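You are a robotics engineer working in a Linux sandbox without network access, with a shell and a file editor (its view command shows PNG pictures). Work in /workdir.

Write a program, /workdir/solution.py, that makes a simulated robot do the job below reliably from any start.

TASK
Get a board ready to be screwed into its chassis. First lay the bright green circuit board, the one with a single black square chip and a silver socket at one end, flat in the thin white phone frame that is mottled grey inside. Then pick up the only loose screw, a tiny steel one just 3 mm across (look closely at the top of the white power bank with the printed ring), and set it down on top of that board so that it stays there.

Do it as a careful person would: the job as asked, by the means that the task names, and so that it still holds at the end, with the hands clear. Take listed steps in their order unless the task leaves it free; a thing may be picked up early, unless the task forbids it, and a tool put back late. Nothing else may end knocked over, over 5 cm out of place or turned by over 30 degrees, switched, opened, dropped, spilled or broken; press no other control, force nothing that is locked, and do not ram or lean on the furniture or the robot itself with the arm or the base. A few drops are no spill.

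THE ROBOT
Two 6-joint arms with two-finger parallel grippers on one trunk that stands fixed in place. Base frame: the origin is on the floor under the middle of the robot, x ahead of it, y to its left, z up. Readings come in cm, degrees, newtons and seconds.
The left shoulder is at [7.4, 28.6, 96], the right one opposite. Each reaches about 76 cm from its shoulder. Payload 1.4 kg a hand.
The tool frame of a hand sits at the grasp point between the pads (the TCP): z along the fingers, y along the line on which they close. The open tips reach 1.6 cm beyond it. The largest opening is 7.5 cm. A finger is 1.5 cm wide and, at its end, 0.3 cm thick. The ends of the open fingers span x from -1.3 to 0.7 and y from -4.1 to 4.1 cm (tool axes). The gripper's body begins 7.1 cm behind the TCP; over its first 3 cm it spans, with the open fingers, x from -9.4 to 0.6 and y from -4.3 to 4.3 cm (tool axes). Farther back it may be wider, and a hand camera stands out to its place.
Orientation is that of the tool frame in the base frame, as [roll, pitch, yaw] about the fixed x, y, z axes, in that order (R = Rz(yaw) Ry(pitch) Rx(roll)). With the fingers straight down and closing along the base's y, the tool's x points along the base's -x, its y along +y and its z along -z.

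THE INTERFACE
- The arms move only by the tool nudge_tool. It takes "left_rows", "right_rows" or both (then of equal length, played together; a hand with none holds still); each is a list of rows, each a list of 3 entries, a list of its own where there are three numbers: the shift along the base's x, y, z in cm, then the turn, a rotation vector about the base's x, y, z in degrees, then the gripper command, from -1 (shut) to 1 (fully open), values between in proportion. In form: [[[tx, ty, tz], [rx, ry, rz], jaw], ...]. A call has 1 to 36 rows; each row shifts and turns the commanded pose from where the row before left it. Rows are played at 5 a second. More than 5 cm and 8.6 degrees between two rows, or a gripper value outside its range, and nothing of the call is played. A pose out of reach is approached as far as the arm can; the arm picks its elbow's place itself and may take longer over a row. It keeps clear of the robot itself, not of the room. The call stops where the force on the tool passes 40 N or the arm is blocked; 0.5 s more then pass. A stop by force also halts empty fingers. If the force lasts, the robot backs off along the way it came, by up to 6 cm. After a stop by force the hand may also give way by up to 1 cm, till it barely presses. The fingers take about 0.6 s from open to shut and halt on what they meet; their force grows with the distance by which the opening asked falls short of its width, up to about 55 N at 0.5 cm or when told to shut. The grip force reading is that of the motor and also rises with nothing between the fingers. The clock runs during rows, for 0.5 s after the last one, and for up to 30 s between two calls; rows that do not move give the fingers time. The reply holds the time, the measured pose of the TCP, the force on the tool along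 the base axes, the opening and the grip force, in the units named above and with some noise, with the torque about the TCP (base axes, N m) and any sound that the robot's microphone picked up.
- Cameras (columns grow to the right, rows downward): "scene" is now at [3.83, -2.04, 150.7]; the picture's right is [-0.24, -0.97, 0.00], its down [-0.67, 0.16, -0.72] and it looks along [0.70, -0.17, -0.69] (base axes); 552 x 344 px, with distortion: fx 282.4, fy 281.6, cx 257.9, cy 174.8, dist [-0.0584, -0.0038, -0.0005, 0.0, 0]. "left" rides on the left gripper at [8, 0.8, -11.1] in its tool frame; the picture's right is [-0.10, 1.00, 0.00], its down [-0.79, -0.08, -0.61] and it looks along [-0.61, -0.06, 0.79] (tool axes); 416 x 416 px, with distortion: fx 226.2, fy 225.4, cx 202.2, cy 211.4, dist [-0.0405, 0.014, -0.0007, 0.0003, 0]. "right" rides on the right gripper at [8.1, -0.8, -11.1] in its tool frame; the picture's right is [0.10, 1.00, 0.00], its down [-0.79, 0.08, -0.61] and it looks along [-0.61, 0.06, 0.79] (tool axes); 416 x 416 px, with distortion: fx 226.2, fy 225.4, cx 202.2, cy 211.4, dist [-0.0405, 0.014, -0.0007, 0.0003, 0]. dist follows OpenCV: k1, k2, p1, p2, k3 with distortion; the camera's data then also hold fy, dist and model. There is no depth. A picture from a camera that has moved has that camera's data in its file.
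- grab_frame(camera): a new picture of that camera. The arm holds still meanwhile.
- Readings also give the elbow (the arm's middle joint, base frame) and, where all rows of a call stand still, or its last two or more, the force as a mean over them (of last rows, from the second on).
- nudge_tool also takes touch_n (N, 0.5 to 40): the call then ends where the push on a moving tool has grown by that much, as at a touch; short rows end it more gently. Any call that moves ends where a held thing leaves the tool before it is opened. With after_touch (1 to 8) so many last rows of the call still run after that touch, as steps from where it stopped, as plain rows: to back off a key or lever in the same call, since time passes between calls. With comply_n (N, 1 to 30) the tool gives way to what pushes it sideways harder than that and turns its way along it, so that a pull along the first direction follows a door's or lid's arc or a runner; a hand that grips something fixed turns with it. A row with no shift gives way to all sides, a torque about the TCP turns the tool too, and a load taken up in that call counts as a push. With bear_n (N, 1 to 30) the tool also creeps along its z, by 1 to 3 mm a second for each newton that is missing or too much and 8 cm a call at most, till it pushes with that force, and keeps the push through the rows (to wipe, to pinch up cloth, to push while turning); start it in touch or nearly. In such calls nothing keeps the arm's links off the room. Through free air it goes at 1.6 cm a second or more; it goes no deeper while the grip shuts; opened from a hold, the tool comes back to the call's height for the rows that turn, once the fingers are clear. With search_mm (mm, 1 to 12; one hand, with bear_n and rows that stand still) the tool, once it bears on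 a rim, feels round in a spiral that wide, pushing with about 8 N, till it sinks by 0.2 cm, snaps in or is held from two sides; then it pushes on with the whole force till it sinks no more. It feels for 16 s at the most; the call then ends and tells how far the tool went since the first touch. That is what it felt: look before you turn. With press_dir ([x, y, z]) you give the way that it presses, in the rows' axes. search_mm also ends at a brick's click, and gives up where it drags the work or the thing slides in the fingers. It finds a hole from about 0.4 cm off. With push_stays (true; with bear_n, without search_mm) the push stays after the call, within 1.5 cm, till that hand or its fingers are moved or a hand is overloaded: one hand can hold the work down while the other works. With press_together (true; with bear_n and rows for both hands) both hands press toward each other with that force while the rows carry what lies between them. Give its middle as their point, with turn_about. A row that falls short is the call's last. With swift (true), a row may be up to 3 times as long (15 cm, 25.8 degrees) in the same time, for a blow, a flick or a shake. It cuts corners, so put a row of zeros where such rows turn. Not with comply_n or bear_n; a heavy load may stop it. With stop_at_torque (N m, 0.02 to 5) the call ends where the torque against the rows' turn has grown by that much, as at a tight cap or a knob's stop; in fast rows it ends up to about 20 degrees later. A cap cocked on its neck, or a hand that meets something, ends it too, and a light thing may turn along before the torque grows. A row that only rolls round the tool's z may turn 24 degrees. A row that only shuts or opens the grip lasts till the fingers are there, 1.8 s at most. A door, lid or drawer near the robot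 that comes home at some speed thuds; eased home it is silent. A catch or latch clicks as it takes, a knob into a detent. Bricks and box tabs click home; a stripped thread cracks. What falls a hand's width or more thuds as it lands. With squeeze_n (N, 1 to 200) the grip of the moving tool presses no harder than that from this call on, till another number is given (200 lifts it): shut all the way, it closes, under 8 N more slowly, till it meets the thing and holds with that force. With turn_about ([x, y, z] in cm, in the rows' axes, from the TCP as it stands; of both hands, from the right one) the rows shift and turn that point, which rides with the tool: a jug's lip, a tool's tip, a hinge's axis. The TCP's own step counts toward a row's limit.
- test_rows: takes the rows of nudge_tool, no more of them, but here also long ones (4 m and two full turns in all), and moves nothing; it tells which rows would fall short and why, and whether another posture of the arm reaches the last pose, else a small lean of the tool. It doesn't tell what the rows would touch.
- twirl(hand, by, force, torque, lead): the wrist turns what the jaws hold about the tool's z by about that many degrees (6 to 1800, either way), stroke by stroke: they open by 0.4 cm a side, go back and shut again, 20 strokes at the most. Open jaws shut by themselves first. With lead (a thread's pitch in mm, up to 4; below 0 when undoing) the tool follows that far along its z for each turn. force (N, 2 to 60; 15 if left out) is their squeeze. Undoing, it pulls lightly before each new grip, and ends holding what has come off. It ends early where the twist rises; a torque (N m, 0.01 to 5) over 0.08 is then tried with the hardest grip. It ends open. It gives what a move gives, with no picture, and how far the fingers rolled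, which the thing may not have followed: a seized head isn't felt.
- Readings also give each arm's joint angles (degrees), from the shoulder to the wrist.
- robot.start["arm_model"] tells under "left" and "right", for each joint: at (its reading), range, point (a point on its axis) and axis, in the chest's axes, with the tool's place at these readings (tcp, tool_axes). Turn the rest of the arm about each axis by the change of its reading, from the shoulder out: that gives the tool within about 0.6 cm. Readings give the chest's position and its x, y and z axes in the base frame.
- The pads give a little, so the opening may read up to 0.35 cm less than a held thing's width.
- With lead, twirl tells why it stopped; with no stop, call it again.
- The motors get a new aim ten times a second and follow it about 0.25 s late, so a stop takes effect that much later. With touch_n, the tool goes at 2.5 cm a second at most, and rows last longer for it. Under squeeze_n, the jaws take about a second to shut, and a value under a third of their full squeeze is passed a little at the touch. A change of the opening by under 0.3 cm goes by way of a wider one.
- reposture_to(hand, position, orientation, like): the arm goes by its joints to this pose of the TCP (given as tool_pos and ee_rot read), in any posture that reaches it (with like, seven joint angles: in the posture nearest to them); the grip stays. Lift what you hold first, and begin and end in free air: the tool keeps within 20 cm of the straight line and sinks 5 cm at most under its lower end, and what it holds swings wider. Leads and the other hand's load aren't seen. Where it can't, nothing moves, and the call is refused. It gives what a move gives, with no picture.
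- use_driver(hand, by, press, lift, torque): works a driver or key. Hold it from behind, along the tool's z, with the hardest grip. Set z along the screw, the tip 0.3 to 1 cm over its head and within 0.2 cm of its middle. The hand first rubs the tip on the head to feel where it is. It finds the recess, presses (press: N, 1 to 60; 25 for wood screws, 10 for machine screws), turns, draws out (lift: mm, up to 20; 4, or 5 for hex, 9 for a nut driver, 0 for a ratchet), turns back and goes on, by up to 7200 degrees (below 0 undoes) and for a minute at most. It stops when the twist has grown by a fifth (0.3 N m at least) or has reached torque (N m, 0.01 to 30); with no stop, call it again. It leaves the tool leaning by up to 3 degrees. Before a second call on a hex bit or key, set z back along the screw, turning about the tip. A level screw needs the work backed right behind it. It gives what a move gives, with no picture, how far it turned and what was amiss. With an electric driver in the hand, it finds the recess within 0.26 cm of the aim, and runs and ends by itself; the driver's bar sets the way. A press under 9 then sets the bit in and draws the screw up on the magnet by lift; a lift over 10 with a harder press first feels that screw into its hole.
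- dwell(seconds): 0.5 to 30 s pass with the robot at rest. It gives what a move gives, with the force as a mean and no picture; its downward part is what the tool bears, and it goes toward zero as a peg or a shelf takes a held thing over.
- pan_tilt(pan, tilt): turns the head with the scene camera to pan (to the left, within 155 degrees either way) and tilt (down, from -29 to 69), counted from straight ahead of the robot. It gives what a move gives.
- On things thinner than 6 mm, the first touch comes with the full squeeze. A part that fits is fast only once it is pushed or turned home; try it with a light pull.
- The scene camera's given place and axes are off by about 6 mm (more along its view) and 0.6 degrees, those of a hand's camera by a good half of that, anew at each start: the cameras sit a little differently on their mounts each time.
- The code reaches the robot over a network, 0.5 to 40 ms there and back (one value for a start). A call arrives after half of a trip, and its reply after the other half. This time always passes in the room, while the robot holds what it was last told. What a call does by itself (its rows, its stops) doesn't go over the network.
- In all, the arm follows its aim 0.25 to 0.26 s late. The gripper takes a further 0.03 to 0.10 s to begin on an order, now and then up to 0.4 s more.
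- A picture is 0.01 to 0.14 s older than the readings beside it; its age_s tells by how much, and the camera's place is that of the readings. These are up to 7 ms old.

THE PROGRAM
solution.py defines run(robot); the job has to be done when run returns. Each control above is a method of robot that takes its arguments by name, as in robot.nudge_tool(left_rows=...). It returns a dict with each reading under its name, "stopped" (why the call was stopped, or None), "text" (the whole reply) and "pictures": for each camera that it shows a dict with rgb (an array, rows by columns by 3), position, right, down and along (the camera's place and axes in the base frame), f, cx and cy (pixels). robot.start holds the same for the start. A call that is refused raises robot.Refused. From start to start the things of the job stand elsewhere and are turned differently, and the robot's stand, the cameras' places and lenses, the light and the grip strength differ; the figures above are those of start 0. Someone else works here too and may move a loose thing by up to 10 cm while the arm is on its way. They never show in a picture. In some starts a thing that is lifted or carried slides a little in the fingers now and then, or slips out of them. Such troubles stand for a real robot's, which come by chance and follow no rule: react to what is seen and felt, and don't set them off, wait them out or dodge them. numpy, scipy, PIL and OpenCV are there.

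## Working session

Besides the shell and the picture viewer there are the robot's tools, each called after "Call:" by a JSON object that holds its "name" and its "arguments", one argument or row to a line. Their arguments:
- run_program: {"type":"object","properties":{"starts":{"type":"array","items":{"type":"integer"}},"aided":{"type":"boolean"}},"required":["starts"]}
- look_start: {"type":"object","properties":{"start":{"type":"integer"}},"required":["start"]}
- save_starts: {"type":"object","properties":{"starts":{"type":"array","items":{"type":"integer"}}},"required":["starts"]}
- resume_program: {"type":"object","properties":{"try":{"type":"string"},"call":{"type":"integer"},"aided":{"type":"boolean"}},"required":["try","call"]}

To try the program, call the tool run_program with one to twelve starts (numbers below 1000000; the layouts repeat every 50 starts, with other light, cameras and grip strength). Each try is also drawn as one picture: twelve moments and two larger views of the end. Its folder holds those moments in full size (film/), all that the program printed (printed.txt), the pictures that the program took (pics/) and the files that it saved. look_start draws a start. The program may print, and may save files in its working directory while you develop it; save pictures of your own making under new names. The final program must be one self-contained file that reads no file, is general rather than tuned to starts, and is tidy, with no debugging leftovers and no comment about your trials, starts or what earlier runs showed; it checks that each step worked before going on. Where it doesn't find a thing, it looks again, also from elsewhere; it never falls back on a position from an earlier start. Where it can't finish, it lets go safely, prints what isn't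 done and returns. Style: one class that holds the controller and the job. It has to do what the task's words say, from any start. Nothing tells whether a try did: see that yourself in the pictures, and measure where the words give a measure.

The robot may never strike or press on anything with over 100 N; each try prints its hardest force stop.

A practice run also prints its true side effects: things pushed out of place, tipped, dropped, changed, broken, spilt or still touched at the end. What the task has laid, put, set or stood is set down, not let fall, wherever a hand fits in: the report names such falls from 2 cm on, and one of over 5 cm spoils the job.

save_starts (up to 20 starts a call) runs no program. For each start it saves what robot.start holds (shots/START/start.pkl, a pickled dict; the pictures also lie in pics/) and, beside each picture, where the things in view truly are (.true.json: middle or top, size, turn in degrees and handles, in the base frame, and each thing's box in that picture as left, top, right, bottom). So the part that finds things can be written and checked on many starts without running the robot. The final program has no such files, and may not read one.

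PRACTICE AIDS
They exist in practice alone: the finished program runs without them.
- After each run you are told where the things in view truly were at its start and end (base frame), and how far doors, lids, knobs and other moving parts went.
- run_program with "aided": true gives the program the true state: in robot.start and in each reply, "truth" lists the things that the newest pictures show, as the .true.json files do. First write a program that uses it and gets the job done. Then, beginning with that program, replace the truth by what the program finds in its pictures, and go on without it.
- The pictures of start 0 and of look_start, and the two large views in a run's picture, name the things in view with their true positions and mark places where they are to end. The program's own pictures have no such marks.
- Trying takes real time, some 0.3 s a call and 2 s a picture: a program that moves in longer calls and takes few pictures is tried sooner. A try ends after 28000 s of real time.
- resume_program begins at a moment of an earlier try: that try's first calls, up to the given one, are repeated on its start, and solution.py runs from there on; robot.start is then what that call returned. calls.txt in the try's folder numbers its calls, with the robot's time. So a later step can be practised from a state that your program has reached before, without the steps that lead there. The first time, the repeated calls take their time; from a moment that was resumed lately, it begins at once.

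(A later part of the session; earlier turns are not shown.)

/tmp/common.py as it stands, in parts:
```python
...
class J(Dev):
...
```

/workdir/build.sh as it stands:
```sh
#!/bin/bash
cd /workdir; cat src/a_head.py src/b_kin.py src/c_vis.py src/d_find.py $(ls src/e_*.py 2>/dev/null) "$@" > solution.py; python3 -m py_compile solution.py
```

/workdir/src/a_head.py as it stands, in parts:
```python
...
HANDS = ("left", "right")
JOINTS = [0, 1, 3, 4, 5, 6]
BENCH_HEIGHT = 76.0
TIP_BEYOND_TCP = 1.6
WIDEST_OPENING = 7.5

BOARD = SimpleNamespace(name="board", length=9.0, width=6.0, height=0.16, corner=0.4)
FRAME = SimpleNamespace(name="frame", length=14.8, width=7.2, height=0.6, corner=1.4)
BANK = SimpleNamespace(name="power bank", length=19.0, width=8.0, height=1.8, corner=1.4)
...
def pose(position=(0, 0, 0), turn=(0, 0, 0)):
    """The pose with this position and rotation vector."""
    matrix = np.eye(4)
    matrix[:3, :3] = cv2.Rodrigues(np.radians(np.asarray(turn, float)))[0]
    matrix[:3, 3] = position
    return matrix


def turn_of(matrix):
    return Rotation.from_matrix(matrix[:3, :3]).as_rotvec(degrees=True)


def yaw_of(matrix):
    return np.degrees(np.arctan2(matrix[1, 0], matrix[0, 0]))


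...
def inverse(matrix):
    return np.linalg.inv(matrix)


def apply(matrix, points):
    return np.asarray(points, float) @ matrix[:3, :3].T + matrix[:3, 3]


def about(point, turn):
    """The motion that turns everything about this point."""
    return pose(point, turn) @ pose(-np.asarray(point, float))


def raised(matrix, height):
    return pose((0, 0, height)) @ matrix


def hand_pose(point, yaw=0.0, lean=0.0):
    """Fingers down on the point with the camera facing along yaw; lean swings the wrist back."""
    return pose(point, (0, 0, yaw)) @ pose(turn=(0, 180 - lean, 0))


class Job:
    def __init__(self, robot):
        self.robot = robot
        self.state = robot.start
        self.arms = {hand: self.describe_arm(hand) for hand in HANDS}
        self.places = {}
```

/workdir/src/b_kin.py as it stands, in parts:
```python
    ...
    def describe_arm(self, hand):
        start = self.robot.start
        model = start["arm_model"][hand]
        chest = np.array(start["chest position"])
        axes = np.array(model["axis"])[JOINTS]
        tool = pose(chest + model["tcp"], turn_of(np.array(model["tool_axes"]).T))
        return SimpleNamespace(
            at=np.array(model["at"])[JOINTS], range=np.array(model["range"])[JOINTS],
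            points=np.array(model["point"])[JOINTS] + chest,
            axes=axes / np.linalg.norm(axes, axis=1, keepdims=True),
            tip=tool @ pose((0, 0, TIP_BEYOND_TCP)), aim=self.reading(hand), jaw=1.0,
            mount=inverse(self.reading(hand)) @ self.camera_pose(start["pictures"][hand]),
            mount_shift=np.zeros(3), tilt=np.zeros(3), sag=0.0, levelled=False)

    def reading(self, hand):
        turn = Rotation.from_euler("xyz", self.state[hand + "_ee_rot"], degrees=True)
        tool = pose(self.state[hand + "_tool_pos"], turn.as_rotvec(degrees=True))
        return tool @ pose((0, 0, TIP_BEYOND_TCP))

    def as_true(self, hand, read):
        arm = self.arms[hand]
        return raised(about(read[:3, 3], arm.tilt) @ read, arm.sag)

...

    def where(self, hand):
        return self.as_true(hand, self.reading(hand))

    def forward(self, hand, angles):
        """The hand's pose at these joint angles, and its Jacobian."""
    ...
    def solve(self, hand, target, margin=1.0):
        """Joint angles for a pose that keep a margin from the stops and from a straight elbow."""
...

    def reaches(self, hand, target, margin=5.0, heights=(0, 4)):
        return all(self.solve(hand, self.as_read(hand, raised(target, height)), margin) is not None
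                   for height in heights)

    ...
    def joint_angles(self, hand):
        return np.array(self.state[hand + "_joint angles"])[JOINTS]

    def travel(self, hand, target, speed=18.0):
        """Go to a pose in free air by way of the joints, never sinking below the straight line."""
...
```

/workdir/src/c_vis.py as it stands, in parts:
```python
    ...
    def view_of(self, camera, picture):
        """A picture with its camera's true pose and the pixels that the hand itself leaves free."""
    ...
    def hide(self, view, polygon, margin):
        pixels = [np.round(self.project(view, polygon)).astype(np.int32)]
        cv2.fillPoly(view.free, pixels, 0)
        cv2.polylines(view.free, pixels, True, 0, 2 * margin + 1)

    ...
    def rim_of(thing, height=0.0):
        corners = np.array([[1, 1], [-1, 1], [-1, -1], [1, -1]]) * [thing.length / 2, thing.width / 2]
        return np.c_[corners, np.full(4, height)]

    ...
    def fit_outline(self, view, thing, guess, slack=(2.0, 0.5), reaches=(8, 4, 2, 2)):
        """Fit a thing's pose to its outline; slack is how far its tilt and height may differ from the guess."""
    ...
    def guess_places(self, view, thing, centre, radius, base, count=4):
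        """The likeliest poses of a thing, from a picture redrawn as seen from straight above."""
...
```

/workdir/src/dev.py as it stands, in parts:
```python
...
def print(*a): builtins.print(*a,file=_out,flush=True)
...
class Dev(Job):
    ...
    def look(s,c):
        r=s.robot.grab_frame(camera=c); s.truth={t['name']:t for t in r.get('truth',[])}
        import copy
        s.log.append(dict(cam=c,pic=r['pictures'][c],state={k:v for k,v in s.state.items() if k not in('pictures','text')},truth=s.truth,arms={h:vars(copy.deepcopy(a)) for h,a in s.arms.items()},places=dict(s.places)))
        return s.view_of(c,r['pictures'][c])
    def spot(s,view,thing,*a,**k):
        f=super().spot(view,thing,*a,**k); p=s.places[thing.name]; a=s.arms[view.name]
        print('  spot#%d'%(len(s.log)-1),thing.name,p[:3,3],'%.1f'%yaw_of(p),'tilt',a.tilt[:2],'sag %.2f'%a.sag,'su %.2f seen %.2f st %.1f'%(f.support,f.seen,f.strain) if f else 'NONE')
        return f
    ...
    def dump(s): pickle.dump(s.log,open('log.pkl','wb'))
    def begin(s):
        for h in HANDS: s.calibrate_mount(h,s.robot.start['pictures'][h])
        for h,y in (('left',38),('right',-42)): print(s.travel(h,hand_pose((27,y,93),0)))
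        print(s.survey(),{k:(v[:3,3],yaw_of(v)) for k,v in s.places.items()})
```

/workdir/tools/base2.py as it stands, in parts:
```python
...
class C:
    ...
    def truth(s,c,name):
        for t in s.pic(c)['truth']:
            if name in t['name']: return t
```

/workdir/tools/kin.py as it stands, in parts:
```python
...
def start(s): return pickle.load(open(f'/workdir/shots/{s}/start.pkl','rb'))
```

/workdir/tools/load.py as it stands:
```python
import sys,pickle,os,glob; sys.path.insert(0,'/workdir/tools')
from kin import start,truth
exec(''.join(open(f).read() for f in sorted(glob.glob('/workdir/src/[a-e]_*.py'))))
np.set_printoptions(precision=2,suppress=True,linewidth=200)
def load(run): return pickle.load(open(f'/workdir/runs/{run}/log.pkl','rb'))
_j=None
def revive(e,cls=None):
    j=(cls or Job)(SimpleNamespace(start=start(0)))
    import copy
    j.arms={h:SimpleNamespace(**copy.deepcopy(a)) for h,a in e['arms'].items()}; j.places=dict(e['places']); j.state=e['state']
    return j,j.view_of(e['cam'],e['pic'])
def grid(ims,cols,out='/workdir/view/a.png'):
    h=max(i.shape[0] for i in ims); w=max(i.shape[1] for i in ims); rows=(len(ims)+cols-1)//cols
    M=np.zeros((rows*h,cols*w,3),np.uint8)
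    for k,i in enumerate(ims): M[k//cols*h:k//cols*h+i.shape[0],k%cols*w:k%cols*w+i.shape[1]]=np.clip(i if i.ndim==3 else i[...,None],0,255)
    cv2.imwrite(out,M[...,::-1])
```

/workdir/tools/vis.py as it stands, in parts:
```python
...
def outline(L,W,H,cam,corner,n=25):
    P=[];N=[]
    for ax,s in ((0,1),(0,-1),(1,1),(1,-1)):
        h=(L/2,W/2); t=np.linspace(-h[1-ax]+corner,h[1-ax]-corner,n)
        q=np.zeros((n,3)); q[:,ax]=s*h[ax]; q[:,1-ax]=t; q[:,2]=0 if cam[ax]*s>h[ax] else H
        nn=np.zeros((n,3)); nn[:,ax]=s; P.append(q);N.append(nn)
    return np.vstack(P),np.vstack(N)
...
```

View /workdir/view/a.png

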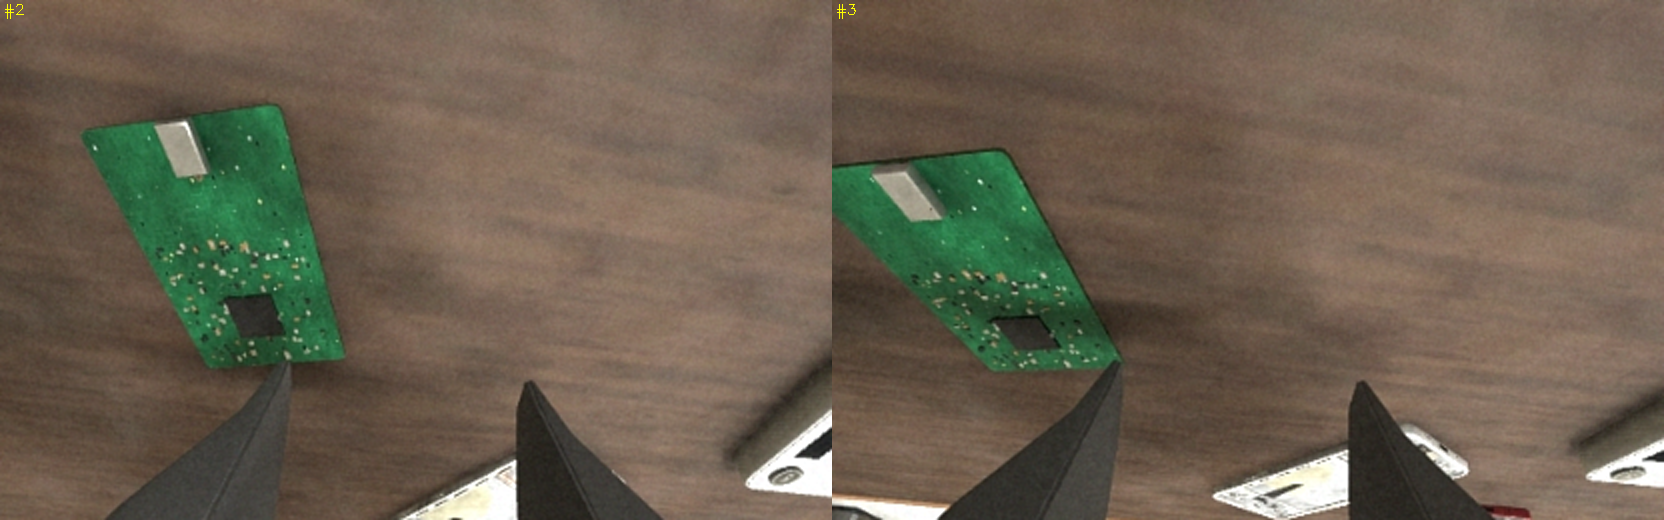

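```bash
cd /workdir; cat > /tmp/s.py <<'E'
exec(open('/workdir/tools/load.py').read())
def obs(runs,h):
    out=[]
    for run in runs:
        L=load(run)
        for i,e in enumerate(L):
            if e['cam']!=h or 'wireless power bank' not in e['truth']: continue
            j,v=revive(e); j.arms[h].levelled=False
            if run=='008_start8': j.arms[h].tilt=np.array([2.8,1.3,0]); j.arms[h].sag=-.4; v=j.view_of(h,e['pic']); t=e['truth']['wireless power bank']['centre']; j.places['power bank']=pose((t[0],t[1]-.6,76),(0,0,90))
            f=j.spot(v,BANK)
            if not f or f.support<0.9 or f.sides.min()<8: continue
            t=e['truth']['wireless power bank']; P=pose(np.array(t['centre'])-[0,0,.9],(0,0,t['yaw']+90))
            true=P@inverse(j.places['power bank'])@v.hand; read=j.reading(h); q=j.solve(h,read,0)
            if q is None: q=j.joint_angles(h)
            out.append((q,np.r_[(true-read)[:3,3],turn_of(true@inverse(read))],j.forward(h,q)[1]))
    return out
for runs,h in ((['008_start0','012_start0'],'left'),(['008_start3'],'left'),(['008_start8'],'left'),(['008_start9','011_start9'],'left'),(['007_start2','012_start2'],'left'),(['007_start1'],'left'),(['007_start5'],'left'),(['012_start0'],'right')):
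    O=obs(runs,h); W=np.array([1/.15]*3+[1/.5]*3)
    S=np.array([np.pi/180]*3+[1]*3)
    A=np.vstack([o[2]*S[:,None]*W[:,None] for o in O]+[np.eye(6)/5]); b=np.concatenate([o[1]*W for o in O]+[np.zeros(6)])
    x=np.linalg.lstsq(A,b,rcond=None)[0]; r=((b-A@x)[:-6].reshape(-1,6)/W); E=np.array([o[1] for o in O])
    print(runs,len(O),'offsets',x,'\n   mean',E.mean(0),'sd',E.std(0),'\n   resid mean',r.mean(0),'rms',np.sqrt((r**2).mean(0)))
E
python3 /tmp/s.py
```

```text
['008_start0', '012_start0'] 8 offsets [-0.53  1.36 -1.82  2.64  0.17  0.64] 
   mean [-0.26  0.66 -0.53  0.77  2.18  1.08] sd [0.05 0.12 0.18 0.16 0.46 0.26] 
   resid mean [ 0.03 -0.    0.01  0.05  0.14 -0.08] rms [0.11 0.13 0.1  0.2  0.34 0.28]
['008_start3'] 4 offsets [ 0.55 -3.59  5.56 -5.24  0.32 -0.3 ] 
   mean [-0.31 -0.24  0.51 -0.77 -3.5  -0.69] sd [0.01 0.14 0.17 0.19 0.15 0.14] 
   resid mean [-0.04  0.01 -0.03 -0.1  -0.3   0.01] rms [0.24 0.07 0.07 0.16 0.35 0.13]
['008_start8'] 4 offsets [ 0.2   1.52 -2.1   2.8   1.81 -0.88] 
   mean [-0.13  0.56 -0.52  2.77  1.39 -0.19] sd [0.13 0.12 0.22 0.19 0.2  0.32] 
   resid mean [ 0.02 -0.01  0.01  0.05  0.07 -0.01] rms [0.11 0.15 0.07 0.21 0.22 0.09]
['008_start9', '011_start9'] 14 offsets [ 0.16 -0.87  1.26 -0.71  0.37 -1.41] 
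   mean [-0.22  0.14  0.09  0.73 -0.46 -1.35] sd [0.15 0.1  0.05 0.25 0.39 0.12] 
   resid mean [ 0.01 -0.   -0.01  0.01 -0.02 -0.01] rms [0.09 0.09 0.05 0.11 0.4  0.12]
['007_start2', '012_start2'] 5 offsets [ 1.19 -4.33  7.33 -5.88  3.    2.78] 
   mean [-0.12 -0.24  0.34  1.32 -3.91  2.08] sd [0.09 0.06 0.15 0.66 0.54 0.09] 
   resid mean [-0.1   0.03 -0.01 -0.12 -0.43 -0.06] rms [0.23 0.15 0.18 0.27 0.61 0.17]
['007_start1'] 3 offsets [-0.55  2.45 -3.56  4.55  0.26 -0.44] 
   mean [-0.23  0.54 -0.09  1.19  3.54  0.19] sd [0.16 0.03 0.19 0.11 0.54 0.02] 
   resid mean [ 0.07 -0.01 -0.03  0.05  0.26  0.04] rms [0.26 0.02 0.27 0.07 0.58 0.06]
['007_start5'] 3 offsets [-0.5  -0.66  1.16 -0.41 -0.59 -0.18] 
   mean [-0.18  0.28  0.   -0.45  0.41  0.28] sd [0.21 0.06 0.07 0.13 0.63 0.22] 
   resid mean [ 0.03 -0.01 -0.    0.06  0.13  0.01] rms [0.16 0.06 0.01 0.17 0.66 0.16]
['012_start0'] 8 offsets [-0.39  1.51 -1.93  3.06  0.92 -0.6 ] 
   mean [-0.12 -1.02 -0.93 -2.37  1.27 -0.42] sd [0.11 0.18 0.26 0.32 0.32 0.17] 
   resid mean [-0.03 -0.02 -0.    0.08 -0.15 -0.  ] rms [0.09 0.12 0.22 0.27 0.33 0.24]
```

```bash
cd /workdir; cat > /tmp/x.py <<'E'
def run(robot):
    j=J(robot)
    try: exp(j)
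    finally: j.dump()
def exp(j):
    j.begin()
    for h,things in (('right',(BOARD,FRAME,BANK)),('left',(BANK,FRAME))):
        for th in things:
            p=j.places[th.name][:3,3].copy(); o=p-j.arms[h].points[0]; b=np.degrees(np.arctan2(o[1],o[0])); n=0
            for dy,ls in ((0,range(0,50,5)),(-50,range(0,50,5)),(50,range(0,50,5)),(0,range(30,50,5))):
                for l in ls:
                    T=hand_pose(p+[0,0,th.height],b+dy,l)@pose((-1,0,-9))
                    if j.reaches(h,T,3,(0,)):
                        j.arms[h].tilt*=0; j.arms[h].sag=0; j.arms[h].levelled=False
                        j.travel(h,T); j.spot(j.look(h),th); break
        j.travel(h,hand_pose((27,38 if h=='left' else -42,93),0))
E
./build.sh src/dev.py /tmp/common.py /tmp/x.py
```

```text
(no output)
```

Call:
{"name": "run_program", "arguments": {
  "starts": [2,4],
  "aided": true
}}

```text
start 2: the program ran to its end; ended at 79 s after 41 calls; force stops 0; side effects: none; picture: runs/014_start2/film.png
truly, at the start (base frame, cm): charging board middle [43.8, -22.4, 76.3], turned 109.0 degrees; white phone frame middle [56.0, -8.0, 76.3], turned 145.0 degrees; power bank button middle [55.4, 6.9, 77.9], slid to -0.0 (shut 0.0, open 0.2); wireless power bank middle [52.9, 15.0, 76.9], turned 0.0 degrees
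truly, at the end (base frame, cm): charging board middle [43.8, -22.4, 76.3], turned 109.0 degrees; white phone frame middle [56.0, -8.0, 76.3], turned 145.0 degrees; wireless power bank middle [52.9, 15.0, 76.9], turned 0.0 degrees
truly, parts that move: power bank button slides from 0 (shut) to 2 (open) mm: -0 at the start, -0 to -0 on the way, -0 at the end; hot plate dial turns from -50 (shut) to 50 (open) degrees: -50 at the start, -50 to -50 on the way, -50 at the end; hot plate power button slides from 0 (shut) to 2 (open) mm: -0 at the start, -0 to -0 on the way, -0 at the end; charger lid turns from 0 (shut) to 105 (open) degrees: -0 at the start, -0 to -0 on the way, -0 at the end; charger power button slides from 0 (shut) to 2 (open) mm: -0 at the start, -0 to -0 on the way, -0 at the end

start 4: the program crashed; ended at 37 s after 20 calls; force stops 0; side effects: none; picture: runs/014_start4/film.png
truly, at the start (base frame, cm): charging board middle [53.5, -16.9, 76.3], turned -58.0 degrees; white phone frame middle [62.5, -3.6, 76.3], turned -16.0 degrees; wireless power bank middle [52.9, 15.0, 76.9], turned 0.0 degrees; power bank button middle [55.4, 6.9, 77.9], slid to -0.0 (shut 0.0, open 0.2)
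truly, at the end (base frame, cm): charging board middle [53.5, -16.9, 76.3], turned -58.0 degrees; white phone frame middle [62.5, -3.6, 76.3], turned -16.0 degrees; power bank button middle [55.4, 6.9, 77.9], slid to -0.0 (shut 0.0, open 0.2); red opened phone middle [73.5, 7.0, 76.4], turned -90.0 degrees; wireless power bank middle [52.9, 15.0, 76.9], turned 0.0 degrees; hot plate power button middle [89.3, 4.8, 79.1], slid to -0.0 (shut 0.0, open 0.2); screen hot plate middle [95.0, -2.0, 79.6], turned -90.0 degrees; gold back cover middle [88.0, 15.5, 76.3], turned -4.0 degrees; battery charger middle [92.5, -25.0, 77.4], turned -90.0 degrees; charger lid middle [93.6, -24.9, 79.3], turned to -0.0 degrees (shut 0.0, open 105.0)
truly, parts that move: power bank button slides from 0 (shut) to 2 (open) mm: -0 at the start, -0 to -0 on the way, -0 at the end; hot plate dial turns from -50 (shut) to 50 (open) degrees: -50 at the start, -50 to -50 on the way, -50 at the end; charger lid turns from 0 (shut) to 105 (open) degrees: -0 at the start, -0 to -0 on the way, -0 at the end; hot plate power button slides from 0 (shut) to 2 (open) mm: -0 at the start, -0 to -0 on the way, -0 at the end
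Traceback (most recent call last):
  File "solution.py", line 559, in run
    try: exp(j)
         ~~~^^^
  File "solution.py", line 565, in exp
    p=j.places[th.name][:3,3].copy(); o=p-j.arms[h].points[0]; b=np.degrees(np.arctan2(o[1],o[0])); n=0
      ~~~~~~~~^^^^^^^^^
KeyError: 'power bank'
```

```bash
cd /workdir; cat > /tmp/s.py <<'E'
exec(open('/workdir/tools/load.py').read())
NAMES={'charging board':BOARD,'white phone frame':FRAME,'wireless power bank':BANK}
def obs(run,h):
    out=[]; L=load(run)
    for i,e in enumerate(L):
        if e['cam']!=h: continue
        for n,th in NAMES.items():
            if n not in e['truth']: continue
            j,v=revive(e); t=e['truth'][n]; P=pose(np.r_[t['centre'][:2],76],(0,0,t['yaw']+90*(th is BANK))); j.places[th.name]=P
            if np.linalg.norm(v.camera[:3,3]-P[:3,3])>28: continue
            f=j.spot(v,th)
            if not f or f.support<0.85 or f.sides.min()<12: continue
            true=P@inverse(j.places[th.name])@v.hand; read=j.reading(h); q=j.solve(h,read,0)
            if q is None: q=j.joint_angles(h)
            out.append((q,np.r_[(true-read)[:3,3],turn_of(true@inverse(read))],j.forward(h,q)[1],i,th.name))
    return out
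for run in ('014_start2','014_start4'):
  for h in HANDS:
    O=obs(run,h); W=np.array([1/.15]*3+[1/.5]*3)
    S=np.array([np.pi/180]*3+[1]*3)
    A=np.vstack([o[2]*S[:,None]*W[:,None] for o in O]+[np.eye(6)/5]); b=np.concatenate([o[1]*W for o in O]+[np.zeros(6)])
    x=np.linalg.lstsq(A,b,rcond=None)[0]; r=((b-A@x)[:-6].reshape(-1,6)/W)
    print(run,h,'offsets',x)
    for o,e in zip(O,r): print('  %2d'%o[3],o[4][:5],np.round(o[0]),o[1],e)
E
python3 /tmp/s.py
```

```text
014_start2 left offsets [ 1.54 -2.48  4.21 -3.9   3.3   2.79]
  12 power [14. 50. 54. 67. 90.  0.] [-0.24 -0.37  0.31  1.81 -4.22  2.12] [-0.37  0.12  0.2  -0.36 -1.45  0.35]
  13 power [ 15.  51.  52.  70.  83. -49.] [-0.03 -0.1   0.35  1.96 -3.31  2.14] [-0.07  0.28  0.16 -0.43 -0.83  0.52]
  14 power [14. 51. 52. 70. 98. 49.] [-0.07 -0.33  0.26  0.73 -4.03  1.46] [-0.38  0.11  0.18 -1.54 -0.87 -0.14]
  15 power [ 14.  24. 103.  24.  90.   0.] [-0.28 -0.22  0.64  0.78 -3.62  2.57] [ 0.22  0.03  0.55 -0.18 -1.15  0.06]
  16 frame [36. 57. 49. 44. 90.  0.] [-0.11 -0.53  0.22 -0.53 -2.84  2.76] [ 0.11  0.22 -0.32 -0.42 -0.26  0.21]
  17 frame [ 23.  61.  46.  47.  51. -54.] [-0.22 -0.4   0.01  1.38 -2.15  2.2 ] [ 0.02  0.28 -0.08 -0.34 -0.96  0.35]
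  18 frame [ 48.  61.  46.  47. 129.  54.] [-0.79 -1.67  0.64  0.9  -3.78  3.38] [-0.57 -0.84 -0.35  2.47  0.34  1.52]
  19 frame [36. 59. 48. 44. 90.  0.] [-0.25 -0.76  0.13 -0.09 -2.9   2.5 ] [-0.05 -0.   -0.41 -0.05 -0.24 -0.01]
014_start2 right offsets [-2.05  2.95 -3.15  4.23 -2.38 -3.18]
   2 board [ 6. 40. 77. 64. 90. 44.] [-0.34 -0.18 -0.11  1.25  3.71  1.13] [ 0.36  0.74  0.3  -0.76 -0.53  0.04]
   4 board [ 11.   8. 128.  15.  90.  -1.] [-0.2  -0.39 -1.27 -0.11  4.27  1.92] [-0.03  0.43 -0.54  0.15  0.23  0.04]
   5 board [ 11.   8. 128.  15.  90.  -1.] [-0.21 -0.39 -1.28 -0.12  4.21  1.93] [-0.03  0.43 -0.55  0.14  0.16  0.04]
   6 frame [ 29.  60.  40.  65. 110.  52.] [-0.29 -1.73 -1.5  -2.95  5.39  1.58] [ 0.31  0.09 -0.03 -1.83  0.16  0.15]
   7 frame [ 29.  60.  40.  65. 110.  52.] [ 0.12 -1.49 -0.83 -2.47  4.23  1.62] [ 0.71  0.32  0.64 -1.36 -1.    0.18]
   8 frame [24. 41. 79. 31. 90.  0.] [-0.19 -1.58 -1.64  0.16  3.71  2.59] [-0.11 -0.07 -0.22  1.3  -0.21  0.7 ]
  11 power [44. 65. 32. 47. 90.  0.] [ 0.44 -3.28 -1.84 -3.62  4.69  2.28] [ 0.04 -1.3   0.1  -0.89  1.72  0.36]
014_start4 left offsets [0. 0. 0. 0. 0. 0.]
014_start4 right offsets [-0.5  -1.68  3.45 -2.72 -1.2  -1.62]
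   1 board [15. 52. 53. 65. 90. -0.] [-0.1   0.1  -0.06  0.18 -1.95  1.04] [-0.09  0.27  0.1  -0.93 -1.27 -0.27]
   2 board [15. 53. 51. 69. 97. 49.] [-0.16  0.24 -0.04  0.39 -1.58  1.38] [-0.07  0.39  0.1  -0.76 -1.12  0.15]
   4 board [ 16.  27. 103.  21.  89.  -1.] [-0.26  0.08  0.11  0.02 -1.76  1.37] [ 0.31  0.38  0.32 -0.48 -0.9  -0.13]
   5 frame [25. 57. 48. 44. 90. -0.] [-0.17 -0.71  0.1   1.52 -0.8   1.67] [-0.24 -0.46  0.07  0.93 -0.02  0.17]
   6 frame [ 37.  62.  45.  48. 128.  54.] [-0.05 -0.1  -0.31 -0.32 -0.27  1.15] [-0.07  0.16 -0.19 -0.72 -0.64 -0.01]
   7 frame [ 12.  62.  45.  48.  52. -54.] [-0.19 -0.74 -0.29  2.95 -2.36  1.36] [-0.31 -0.54 -0.49  2.   -0.57  0.2 ]
   8 frame [25. 59. 46. 46. 90. -1.] [-0.2  -0.69  0.01  1.56 -0.47  1.96] [-0.3  -0.45 -0.02  0.9   0.29  0.47]
```

```bash
cd /workdir; cat > /tmp/s.py <<'E'
exec(open('/workdir/tools/load.py').read())
for run in sorted(os.listdir('runs')):
    try: L=load(run); j,v=revive(L[0])
    except Exception as e: continue
    if v.name!='scene': continue
    out=[]
    for th in (BANK,FRAME,BOARD):
        for k,(sc,g) in enumerate(j.guess_places(v,th,(52,-4),42,76,2)):
            v.pivot=g[:3,3]; f=j.fit_outline(v,th,g,(0.3,0.3),(3,2,2)); out.append('%s %.2f %s'%(th.name[:2] if k==0 else '/',sc,f and '%.2f %2.0f'%(f.support,f.strain)))
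            if k==0: G=g
        if th is BANK: j.hide(v,apply(G,j.rim_of(th,1.0)),0)
    print(run,' '.join(out))
L=load('014_start4'); j,v=revive(L[0]); grid([v.rgb,v.brown*500+80],2)
E
python3 /tmp/s.py
```

```text
006_start5 po 0.89 1.00  4 / 0.75 None fr 0.95 1.00  0 / 0.58 None bo 0.98 0.96  0 / 0.39 0.38  0
007_start0 po 0.87 0.99 10 / 0.78 0.74 56 fr 0.91 1.00  3 / 0.61 None bo 0.97 0.94  1 / 0.40 None
007_start1 po 0.93 0.96  1 / 0.78 0.72 40 fr 0.95 1.00  3 / 0.60 None bo 0.97 0.94  1 / 0.40 None
007_start2 po 0.81 1.00  7 / 0.79 None fr 0.93 1.00  5 / 0.60 None bo 0.96 0.95  3 / 0.42 0.41  0
007_start5 po 0.90 1.00  4 / 0.75 0.69 35 fr 0.95 1.00  0 / 0.57 0.34  0 bo 0.98 0.95  1 / 0.40 None
008_start0 po 0.87 1.00  2 / 0.77 0.74 57 fr 0.92 1.00  2 / 0.61 None bo 0.97 0.94  2 / 0.39 None
008_start3 po 0.94 1.00  5 / 0.75 None fr 0.95 1.00  3 / 0.60 None bo 0.97 0.94  0 / 0.40 None
008_start8 po 0.84 0.98  1 / 0.78 0.44 41 fr 0.92 1.00  5 / 0.62 None bo 0.95 0.94  4 / 0.40 None
008_start9 po 0.92 1.00  6 / 0.66 0.68 39 fr 0.87 0.99  2 / 0.59 None bo 0.97 0.93  2 / 0.40 None
010_start9 po 0.92 1.00  6 / 0.66 0.70 37 fr 0.86 1.00  1 / 0.59 None bo 0.97 0.91  1 / 0.39 None
011_start9 po 0.92 1.00  6 / 0.66 0.69 38 fr 0.86 1.00  2 / 0.59 None bo 0.97 0.93  1 / 0.40 None
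012_start0 po 0.87 1.00  9 / 0.77 0.92 61 fr 0.92 1.00  2 / 0.61 None bo 0.97 0.94  2 / 0.39 None
012_start2 po 0.81 1.00  0 / 0.79 None fr 0.94 1.00  5 / 0.60 0.26  0 bo 0.96 0.95  2 / 0.42 0.40  0
013_start1 po 0.93 0.95  1 / 0.78 0.72 41 fr 0.94 1.00  3 / 0.60 0.27  0 bo 0.97 0.93  2 / 0.40 None
014_start2 po 0.82 1.00  7 / 0.79 None fr 0.94 1.00  4 / 0.60 None bo 0.96 0.95  3 / 0.42 0.40  0
014_start4 po 0.85 0.95 35 / 0.80 0.69 24 fr 0.92 1.00 10 / 0.61 None bo 0.98 0.93  0 / 0.40 None
```

View /workdir/view/a.png

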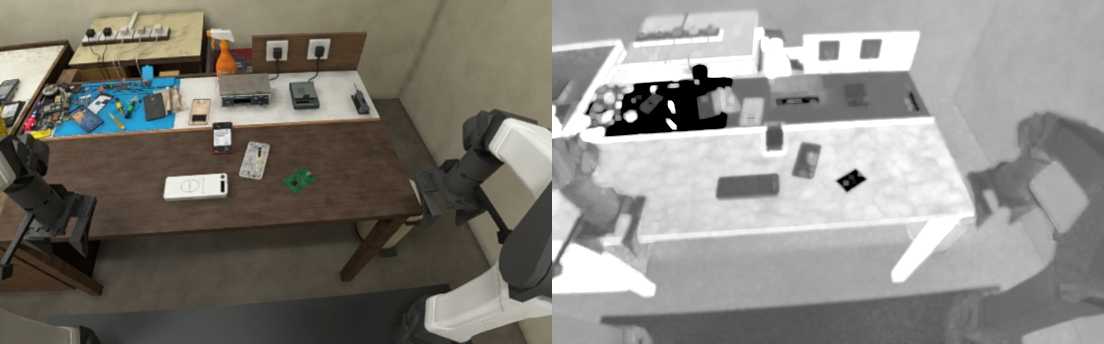

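```bash
cd /workdir; cp -r src src_old1; python3 - <<'E'
s=open('src/a_head.py').read()
s=s.replace('''WIDEST_OPENING = 7.5
''','''WIDEST_OPENING = 7.5
TIP_CORNERS = np.array([[0.6, 0, 0], [-0.46, 0, 0]])
CELL = 0.05
''')
s=s.replace('''

class Job:
''','''

def resting_pose(point, yaw, lean):
    """Like hand_pose, but with the fingers' lowest corner at the height of the point."""
    upright = hand_pose(point, yaw, lean)
    return raised(upright, point[2] - apply(upright, TIP_CORNERS)[:, 2].min())


def distance_outside(thing, place, points):
    """How far points lie outside a thing's outline, seen from above; negative inside it."""
    local = np.abs(apply(inverse(place), points)[..., :2])
    return (local - [thing.length / 2, thing.width / 2]).max(-1)


def blur(image, sigma):
    return cv2.GaussianBlur(image.astype(np.float32), (0, 0), sigma / CELL)


def require(condition, trouble):
    if not condition:
        raise RuntimeError(trouble)


class Job:
''')
open('src/a_head.py','w').write(s)

s=open('src/b_kin.py').read()
s=s.replace("mount_shift=np.zeros(3), tilt=np.zeros(3), sag=0.0, levelled=False)","mount_shift=np.zeros(3), errors=[], load=None, shut_reading=0.0)")
a=s.index("    def as_true"); b=s.index("    def where")
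s=s[:a]+'''    def error_near(self, hand, point):
        """The tilt and the height that the hand's readings lack there, going by the looks taken nearest."""
        samples = [(1e-9, np.zeros(4))] + [(1 / (np.linalg.norm(place - point) ** 4 + 50), error)
                                           for place, error in self.arms[hand].errors]
        return sum(weight * error for weight, error in samples) / sum(weight for weight, _ in samples)

    def as_true(self, hand, read):
        error = self.error_near(hand, read[:3, 3])
        return raised(about(read[:3, 3], error[:3]) @ read, error[3])

    def as_read(self, hand, true):
        error = self.error_near(hand, true[:3, 3])
        return raised(about(true[:3, 3], -error[:3]) @ true, -error[3])

'''+s[b:]
a=s.index("    def reaches"); 
s=s[:a]+'''    def reaches(self, hand, target, margin=4.0, heights=(0, 2)):
        return all(self.solve(hand, self.as_read(hand, raised(target, height)), margin) is not None
                   for height in heights)

    def bearing(self, hand, point):
        offset = point - self.arms[hand].points[0]
        return np.degrees(np.arctan2(offset[1], offset[0]))

    def above(self, hand, target, height):
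        """The pose this far over the target, drawn back toward the shoulder if the arm needs that."""
        back = -pose(turn=(0, 0, self.bearing(hand, target[:3, 3])))[:3, 0]
        poses = (pose(step * back) @ raised(target, height) for step in range(9))
        return next((p for p in poses if self.reaches(hand, p, 2, (0,))), raised(target, height))

    def swung(self, hand, start, height):
        """A pose near the hand after a turn of the shoulder alone that lifts it by this height."""
        twist = self.forward(hand, self.joint_angles(hand))[1][:, 1]
        twist = twist * height / twist[2]
        return pose(twist[:3]) @ about(start[:3, 3], np.degrees(twist[3:])) @ start

    # ------------------------------------------------------------------ motion

    def play(self, hand, path, speed=15.0, rest=1, **options):
        """Lead the hand's aim through these poses (as read), at most at this speed in cm/s."""
        arm = self.arms[hand]
        rows = []
        for target in path:
            shift = (target - arm.aim) @ [0, 0, -TIP_BEYOND_TCP, 1]
            turn = turn_of(target @ inverse(arm.aim))
            count = int(np.ceil(max(5 * np.linalg.norm(shift) / speed, np.linalg.norm(turn) / 8, 1e-6)))
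            rows += [[(shift[:3] / count).tolist(), (turn / count).tolist(), arm.jaw]] * count
            arm.aim = target
        rows += [[[0, 0, 0], [0, 0, 0], arm.jaw]] * rest
        for first in range(0, len(rows), 36):
            self.state = self.robot.nudge_tool(**{hand + "_rows": rows[first:first + 36]}, **options)
            if self.state["stopped"]:
                break
        if self.state["stopped"] or np.linalg.norm((arm.aim - self.reading(hand))[:3, 3]) > 3.5:
            arm.aim = self.reading(hand)
        require(not self.state["stopped"], f"the {hand} hand stopped: {self.state['stopped']}")

    def set_jaw(self, hand, opening, **options):
        self.arms[hand].jaw = 2 * opening / WIDEST_OPENING - 1
        self.play(hand, [], rest=3, **options)

    def joint_angles(self, hand):
        return np.array(self.state[hand + "_joint angles"])[JOINTS]

    def travel(self, hand, target):
        """Go to a pose in free air by way of the joints, never sinking below the straight line."""
        arm = self.arms[hand]
        goal = self.as_read(hand, target)
        end = self.solve(hand, goal)
        require(end is not None, f"the {hand} hand can't reach its goal")
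        for _ in range(3):
            begin, height = self.joint_angles(hand), self.reading(hand)[2, 3]
            count = int(np.abs(end - begin).max() / 5) + 1
            path = []
            for share in np.arange(1, count) / count:
                waypoint = self.forward(hand, begin + share * (end - begin))[0]
                path.append(raised(waypoint, max(0, height + share * (goal[2, 3] - height) - waypoint[2, 3])))
            self.play(hand, path + [goal], speed=9 if arm.load else 18)
            here = self.reading(hand)
            if np.linalg.norm((goal - here)[:3, 3]) < 2 and np.linalg.norm(turn_of(goal @ inverse(here))) < 4:
                return
            arm.aim = here
        require(False, f"the {hand} hand fell short of its goal")

    def land(self, hand, target, tolerance=0.15):
        """Bring the fingers down on a surface at the target pose, and leave them touching it lightly.

        Just above it, a fading wiggle frees the joints from their friction; from there only the
        shoulder turns, so that the other joints stay as they were set."""
        arm = self.arms[hand]
        goal = self.as_read(hand, target)
        aim = self.swung(hand, goal, 1.2)
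        for _ in range(4):
            angles = self.solve(hand, aim, 0)
            require(angles is not None, f"the {hand} hand can't reach down there")
            wiggle = [angles + np.array([0.5, 0, -1.1, 0.7, 0.6, 0.7]) * (-1) ** k * (1 - k / 8) for k in range(8)]
            self.play(hand, [aim] + [self.forward(hand, each)[0] for each in wiggle] + [aim], speed=6)
            here = self.reading(hand)
            landing = self.swung(hand, here, goal[2, 3] - here[2, 3])
            shift, turn = (goal - landing)[:3, 3], turn_of(goal @ inverse(landing))
            if np.linalg.norm(shift) < tolerance and np.linalg.norm(turn) < 5 * tolerance:
                break
            aim = pose(0.7 * shift) @ about(aim[:3, 3], 0.7 * turn) @ arm.aim
        self.touch_down(hand, 1.9)

    def touch_down(self, hand, first_step):
        """Lower the hand till it trails its aim by more than friction explains, then ease off."""
        arm = self.arms[hand]
        for step in [first_step] + [0.35] * 14:
            self.play(hand, [self.swung(hand, arm.aim, -step)], speed=2.5)
            here = self.reading(hand)
            lever = np.linalg.norm(here[:2, 3] - arm.points[0, :2])
            if here[2, 3] - arm.aim[2, 3] > lever * np.radians(1.5):
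                self.play(hand, [self.swung(hand, here, -lever * np.radians(0.6))])
                return
        require(False, f"the {hand} hand found no surface under it")

    def lift(self, hand, height):
        self.play(hand, [self.swung(hand, self.reading(hand), height + 0.7)], speed=4)

    def park(self, hand):
        target = hand_pose((27, 40 if hand == "left" else -42, 93))
        here = self.where(hand)
        if np.linalg.norm((target - here)[:3, 3]) > 4:
            if here[2, 3] < BENCH_HEIGHT + 6:
                self.lift(hand, BENCH_HEIGHT + 7 - here[2, 3])
            self.travel(hand, target)
        if self.arms[hand].jaw < 1:
            self.set_jaw(hand, WIDEST_OPENING)

'''
open('src/b_kin.py','w').write(s)
E
cat > src/d_find.py <<'E'
    # ------------------------------------------------------------------ finding things

    def survey(self):
        """With both hands out of the way, note where the head camera sees the three things."""
        for hand in HANDS:
            self.park(hand)
        missing = [BANK, FRAME, BOARD]
        for pan, tilt in ((-4, 54), (-25, 60), (18, 60), (-4, 42)):
            self.state = self.robot.pan_tilt(pan=pan, tilt=tilt)
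            view = self.bench_view = self.look("scene")
            for thing in (BANK, FRAME, BOARD):
                ranked = []
                for score, guess in self.guess_places(view, thing, (52, -4), 42, BENCH_HEIGHT):
                    view.pivot = guess[:3, 3]
                    fit = self.fit_outline(view, thing, guess, (0.3, 0.3), (3, 2, 2))
                    if score > 0.6 and fit and fit.support > 0.55 and fit.strain < 45:
                        ranked.append((score + fit.support - fit.strain / 200, guess[:3, 3], yaw_of(fit.pose)))
                if ranked:
                    _, position, yaw = max(ranked, key=lambda entry: entry[0])
                    self.places[thing.name] = pose(position, (0, 0, yaw))
                    missing = [other for other in missing if other is not thing]
                    if thing is BANK:
                        self.hide(view, apply(self.places[BANK.name], self.rim_of(BANK, 1.0)), 0)
            if not missing:
                return
        require(False, "not found on the bench: " + ", ".join(thing.name for thing in missing))

    def best_fit(self, view, thing, guess, slack, radius=13.0):
        """The best fit of a thing's outline at or around a guess, or None."""
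        others = self.guess_places(view, thing, guess[:2, 3], radius, guess[2, 3], 2) if radius else []
        guesses = [guess] + [other @ pose(turn=(0, 0, 180 * round((yaw_of(guess) - yaw_of(other)) / 180)))
                             for _, other in others]
        fits = [self.fit_outline(view, thing, each, slack, reaches)
                for each in guesses for reaches in ((5, 3, 2, 2), (24, 14, 8, 5, 3, 2))]
        fits = [fit for fit in fits
                if fit and fit.support > 0.75 and fit.seen > 0.3 and fit.strain < 4 and (fit.sides > 4).sum() >= 3]
        return max(fits, key=lambda fit: fit.seen + fit.support - 0.03 * fit.strain, default=None)

    def spot(self, view, thing, base=BENCH_HEIGHT):
        """Find a flat-lying thing in a hand's picture, and learn from it how the hand truly stands."""
        arm = self.arms[view.name]
        last = self.places[thing.name]
        known = any(np.linalg.norm(place - view.pivot) < 10 for place, _ in arm.errors)
        fit = self.best_fit(view, thing, raised(last, base - last[2, 3]), (1.5, 0.5) if known else (4.0, 1.2))
        if fit is None:
            return None
        tilt = np.degrees(np.cross(fit.pose[:3, 2], [0, 0, 1]))
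        levelling = about(view.pivot, tilt)
        sag = base - (levelling @ fit.pose)[2, 3]
        levelling = raised(levelling, sag)
        error = self.error_near(view.name, view.pivot) + np.r_[tilt, sag]
        view.camera, view.hand = levelling @ view.camera, levelling @ view.hand
        view.pivot = view.hand[:3, 3]
        arm.errors = [entry for entry in arm.errors if np.linalg.norm(entry[0] - view.pivot) > 9]
        arm.errors.append((view.pivot, error))
        place = levelling @ fit.pose
        self.places[thing.name] = pose(place[:3, 3], (0, 0, yaw_of(place)))
        return self.places[thing.name]

    def viewpoint(self, hand, point, ahead, yaw=None, least_lean=10):
        """A pose within reach that has the point at this place in the hand's own axes."""
        bearing = self.bearing(hand, point)
        for facing in (bearing if yaw is None else yaw, bearing):
            for lean in range(least_lean, 52, 4):
                target = hand_pose(point, facing, lean) @ pose(-np.asarray(ahead, float))
                if self.reaches(hand, target, 3, (0,)):
                    return target
        require(False, f"the {hand} hand can't get a view there")

    def inspect(self, hand, thing, base=BENCH_HEIGHT, ahead=(1.5, 0, 9), yaw=None, least_lean=10):
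        """Take a good look at a thing from above, moving again if it isn't where it was thought to be."""
        for turn in (0, 0, 25, -25):
            point = np.r_[self.places[thing.name][:2, 3], base + thing.height]
            facing = (self.bearing(hand, point) if yaw is None else yaw) + turn
            self.travel(hand, self.viewpoint(hand, point, ahead, facing, least_lean))
            view = self.look(hand)
            place = self.spot(view, thing, base)
            if place is not None and np.linalg.norm(place[:2, 3] - point[:2]) < 1.5:
                return view
        require(False, f"the {hand} hand's camera doesn't find the {thing.name}")

E
cat > src/e_board.py <<'E'
    # ------------------------------------------------------------------ the board

    @staticmethod
    def board_grip(lean, along):
        """The hand's pose in the board's axes, with the fingers on its two long edges."""
        return resting_pose((along, 0, 0), 0, lean)

    def seat(self, flip, along, roll):
        """The board's pose in the frame; with roll, it stands on one long edge there, ready to be laid down."""
        flat = self.places[FRAME.name] @ pose((0, 0, FRAME.height), (0, 0, flip)) @ pose((along, 0, 0))
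        return flat @ about((0, -np.sign(roll) * BOARD.width / 2, 0), (roll, 0, 0))

    def easiest_seat(self, hand, grip, margin, worst=np.inf):
        """The cost and the terms of the flattest, most central seat that the hand reaches with this grip."""
        options = sorted((abs(roll) + 3 * abs(along), flip, along, roll)
                         for flip in (0, 180) for along in (0, -1.2) for roll in range(-30, 31, 3))
        for cost, *terms in options:
            if cost < worst and self.reaches(hand, self.seat(*terms) @ grip, margin):
                return cost, terms
        return np.inf, None

    def plan_board(self, hands):
        """Choose the hand and the grip that both pick the board up and lay it in the frame."""
        board = self.places[BOARD.name]
        best, plan = np.inf, None
        for lean, along, hand in itertools.product(range(6, 41, 6), (0, -2.5, 2.5), hands):
            grip = self.board_grip(lean, along)
            for flip in (0, 180):
                picking = board @ pose(turn=(0, 0, flip)) @ grip
                tips = apply(picking, [[0, y, 0] for y in (-3.9, 3.9)])
                crowded = any(distance_outside(other, self.places[other.name], tips).min() < 0.9
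                              for other in (FRAME, BANK))
                cost = 0.2 * lean + abs(along) + 25 * crowded
                if cost < best and self.reaches(hand, picking):
                    cost += self.easiest_seat(hand, grip, 5, best - cost)[0]
                    if cost < best:
                        best, plan = cost, SimpleNamespace(hand=hand, flip=flip, grip=grip)
        require(plan, "no grip both picks the board up and reaches the frame")
        return plan

    def pick_board(self, plan):
        """Close in on the board step by step, grip it by its long edges and lift it."""
        hand = plan.hand
        self.places[BOARD.name] = self.places[BOARD.name] @ pose(turn=(0, 0, plan.flip))
        heights = [7, 3]
        for _ in range(7):
            before = self.places[BOARD.name]
            self.travel(hand, self.above(hand, before @ plan.grip, heights[0]))
            board = self.spot(self.look(hand), BOARD)
            require(board is not None, "the board isn't to be seen under the hand")
            if np.linalg.norm((board - before)[:3, 3]) < 1.2:
                heights.pop(0)
            if not heights:
                break
        require(not heights, "the board doesn't lie still")
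        self.land(hand, board @ plan.grip, 0.2)
        view = self.look(hand)
        fit = self.best_fit(view, BOARD, board, (1.5, 0.5), 0)
        require(fit and abs(apply(inverse(fit.pose), view.pivot)[1]) < 0.7, "the fingers don't straddle the board")
        self.set_jaw(hand, 0, squeeze_n=15)
        self.arms[hand].load = BOARD
        require(self.holds(hand), "the fingers missed the board")
        self.lift(hand, 3)

    def holds(self, hand):
        arm = self.arms[hand]
        opening = self.state[hand + "_opening"] - arm.shut_reading
        if arm.load is BOARD:
            return abs(opening - BOARD.width) < 0.6
        return arm.load is SCREW and 0.07 < opening < 0.6

    def held_board(self, view, grip):
        """The hand's pose in the held board's axes, as seen; the board is then hidden in the view."""
        fit = self.best_fit(view, BOARD, view.hand @ inverse(grip), (6.0, 0.4), 0)
        require(fit and self.holds(view.name), "the board is no longer in the hand")
        self.hide(view, apply(fit.pose, self.rim_of(BOARD)), 3)
        return inverse(fit.pose) @ view.hand

    def place_board(self, hand, grip):
        """Carry the board over the frame, line the two up by sight, set it down and let go."""
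        grip = self.held_board(self.look(hand), grip)
        heights = [3, 2]
        for _ in range(7):
            before = self.places[FRAME.name]
            terms = self.easiest_seat(hand, grip, 3)[1]
            require(terms, "the frame is out of reach with this grip")
            self.travel(hand, self.above(hand, self.seat(*terms) @ grip, heights[0]))
            view = self.look(hand)
            grip = self.held_board(view, grip)
            frame = self.spot(view, FRAME)
            require(frame is not None, "the frame isn't to be seen under the board")
            if np.linalg.norm((frame - before)[:3, 3]) < 1.2:
                heights.pop(0)
            if not heights:
                break
        require(not heights, "the frame doesn't lie still")
        self.land(hand, self.seat(*terms) @ grip, 0.12)
        self.release(hand, BOARD.width + 0.9)
        self.places[BOARD.name] = self.seat(*terms[:2], 0)

    def release(self, hand, opening):
        self.set_jaw(hand, opening)
        self.arms[hand].load = None
        self.lift(hand, 3)

    def board_is_seated(self, view):
        """Whether the view shows the board lying flat on the frame's floor, within its outline."""
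        last = self.places[BOARD.name]
        fit = self.best_fit(view, BOARD, raised(last, BENCH_HEIGHT + FRAME.height - last[2, 3]), (4.0, 0.5))
        if fit is None:
            return False
        corners = apply(fit.pose, self.rim_of(BOARD) * 0.97)
        overhang = distance_outside(FRAME, self.places[FRAME.name], corners).max()
        self.places[BOARD.name] = pose(fit.pose[:3, 3], (0, 0, yaw_of(fit.pose)))
        return overhang < 0.1 and fit.pose[2, 2] > np.cos(np.radians(4))

    def lay_board(self):
        self.survey()
        hand = self.plan_board(HANDS).hand
        self.inspect(hand, FRAME)
        plan = self.plan_board([hand])
        self.pick_board(plan)
        self.place_board(hand, plan.grip)
        self.set_jaw(hand, WIDEST_OPENING)
        require(self.board_is_seated(self.inspect(hand, FRAME)), "the board doesn't lie flat within the frame")

E
sed -i 's/^BANK = .*/&\nSCREW = SimpleNamespace(name="screw", height=0.3)/' src/a_head.py
cat > /tmp/s.py <<'E'
exec(open('/workdir/tools/load.py').read())
import time
j=Job(SimpleNamespace(start=start(0)))
for s in range(40):
    T=truth(s)
    try:
        for n,th in (('charging board',BOARD),('white phone frame',FRAME),('wireless power bank',BANK)): j.places[th.name]=pose(np.r_[T[n]['centre'][:2],76],(0,0,T[n]['yaw']+90*(th is BANK)))
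    except KeyError: print(s,'missing'); continue
    t=time.time()
    rim=np.concatenate([np.linspace(a,b,20) for a,b in zip(j.rim_of(BOARD),np.roll(j.rim_of(BOARD),-1,0))]); gap=distance_outside(FRAME,j.places['frame'],apply(j.places['board'],rim)).min()
    try:
        p=j.plan_board(HANDS); print(s,p.hand,'lean %.0f along %.1f'%(np.degrees(np.arccos(-p.grip[2,2])),p.grip[0,3]),j.easiest_seat(p.hand,p.grip,5)[1],'gap %.1f'%gap,'%.1fs'%(time.time()-t))
    except RuntimeError as e: print(s,e,'%.1fs'%(time.time()-t))
E
python3 /tmp/s.py
```

```text
0 right lean 36 along -2.5 [0, 0, -3] gap 8.6 1.9s
1 left lean 24 along 0.0 [0, 0, 0] gap 6.3 0.5s
2 right lean 24 along 0.0 [180, 0, 0] gap 10.1 0.3s
3 right lean 24 along 0.0 [180, 0, 0] gap 11.3 0.3s
4 right lean 36 along -2.5 [0, 0, 0] gap 6.4 2.8s
5 right lean 24 along 0.0 [180, 0, 0] gap 4.4 0.7s
6 right lean 36 along -2.5 [180, 0, -6] gap 6.4 3.0s
7 right lean 30 along 0.0 [0, 0, -24] gap 6.1 1.9s
8 right lean 6 along 0.0 [0, 0, 0] gap 5.9 0.0s
9 left lean 36 along -2.5 [0, 0, -3] gap 9.9 6.4s
10 right lean 36 along -2.5 [180, 0, -21] gap 14.6 2.9s
11 right lean 6 along 0.0 [180, 0, 6] gap 14.8 0.4s
12 right lean 36 along -2.5 [180, 0, 12] gap 4.8 2.3s
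13 right lean 36 along 0.0 [0, 0, -21] gap 11.6 2.2s
14 right lean 6 along 0.0 [180, 0, 0] gap 4.2 0.1s
15 right lean 36 along -2.5 [180, 0, -6] gap 7.3 1.1s
16 right lean 6 along 0.0 [180, 0, 0] gap 5.2 0.0s
17 right lean 36 along 0.0 [180, 0, 0] gap 10.5 0.7s
18 right lean 24 along 0.0 [0, 0, 0] gap 6.5 0.5s
19 right lean 18 along 0.0 [180, 0, -15] gap 15.8 1.2s
20 right lean 24 along 0.0 [180, 0, 0] gap 2.0 0.4s
21 right lean 6 along 0.0 [180, 0, 0] gap 3.0 0.2s
22 right lean 18 along 0.0 [0, 0, 0] gap 7.0 0.3s
23 right lean 6 along 0.0 [0, 0, 0] gap 11.1 0.0s
24 right lean 6 along 0.0 [0, 0, 15] gap 14.9 1.1s
25 right lean 6 along 0.0 [0, 0, 0] gap 7.3 0.0s
26 right lean 6 along 0.0 [180, 0, 0] gap 10.0 0.0s
27 right lean 18 along 0.0 [0, 0, 0] gap 6.3 0.2s
28 right lean 24 along 0.0 [180, 0, 0] gap 9.2 1.2s
29 right lean 36 along 0.0 [0, 0, 0] gap 4.8 1.5s
30 right lean 12 along 0.0 [180, 0, 0] gap 10.2 0.1s
31 right lean 24 along 0.0 [180, 0, 0] gap 6.5 0.8s
32 right lean 36 along -2.5 [0, 0, 0] gap 5.4 2.0s
33 right lean 6 along 0.0 [0, 0, 0] gap 4.1 0.0s
34 right lean 30 along 0.0 [180, 0, 0] gap 8.0 1.5s
35 right lean 6 along 0.0 [0, 0, 9] gap 20.6 0.7s
36 right lean 24 along 0.0 [180, 0, 0] gap 6.3 0.4s
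37 right lean 6 along 0.0 [180, 0, 0] gap 3.6 0.0s
38 right lean 18 along 0.0 [0, 0, 3] gap 12.0 0.2s
39 right lean 6 along 0.0 [180, 0, 0] gap 5.9 0.0s
```

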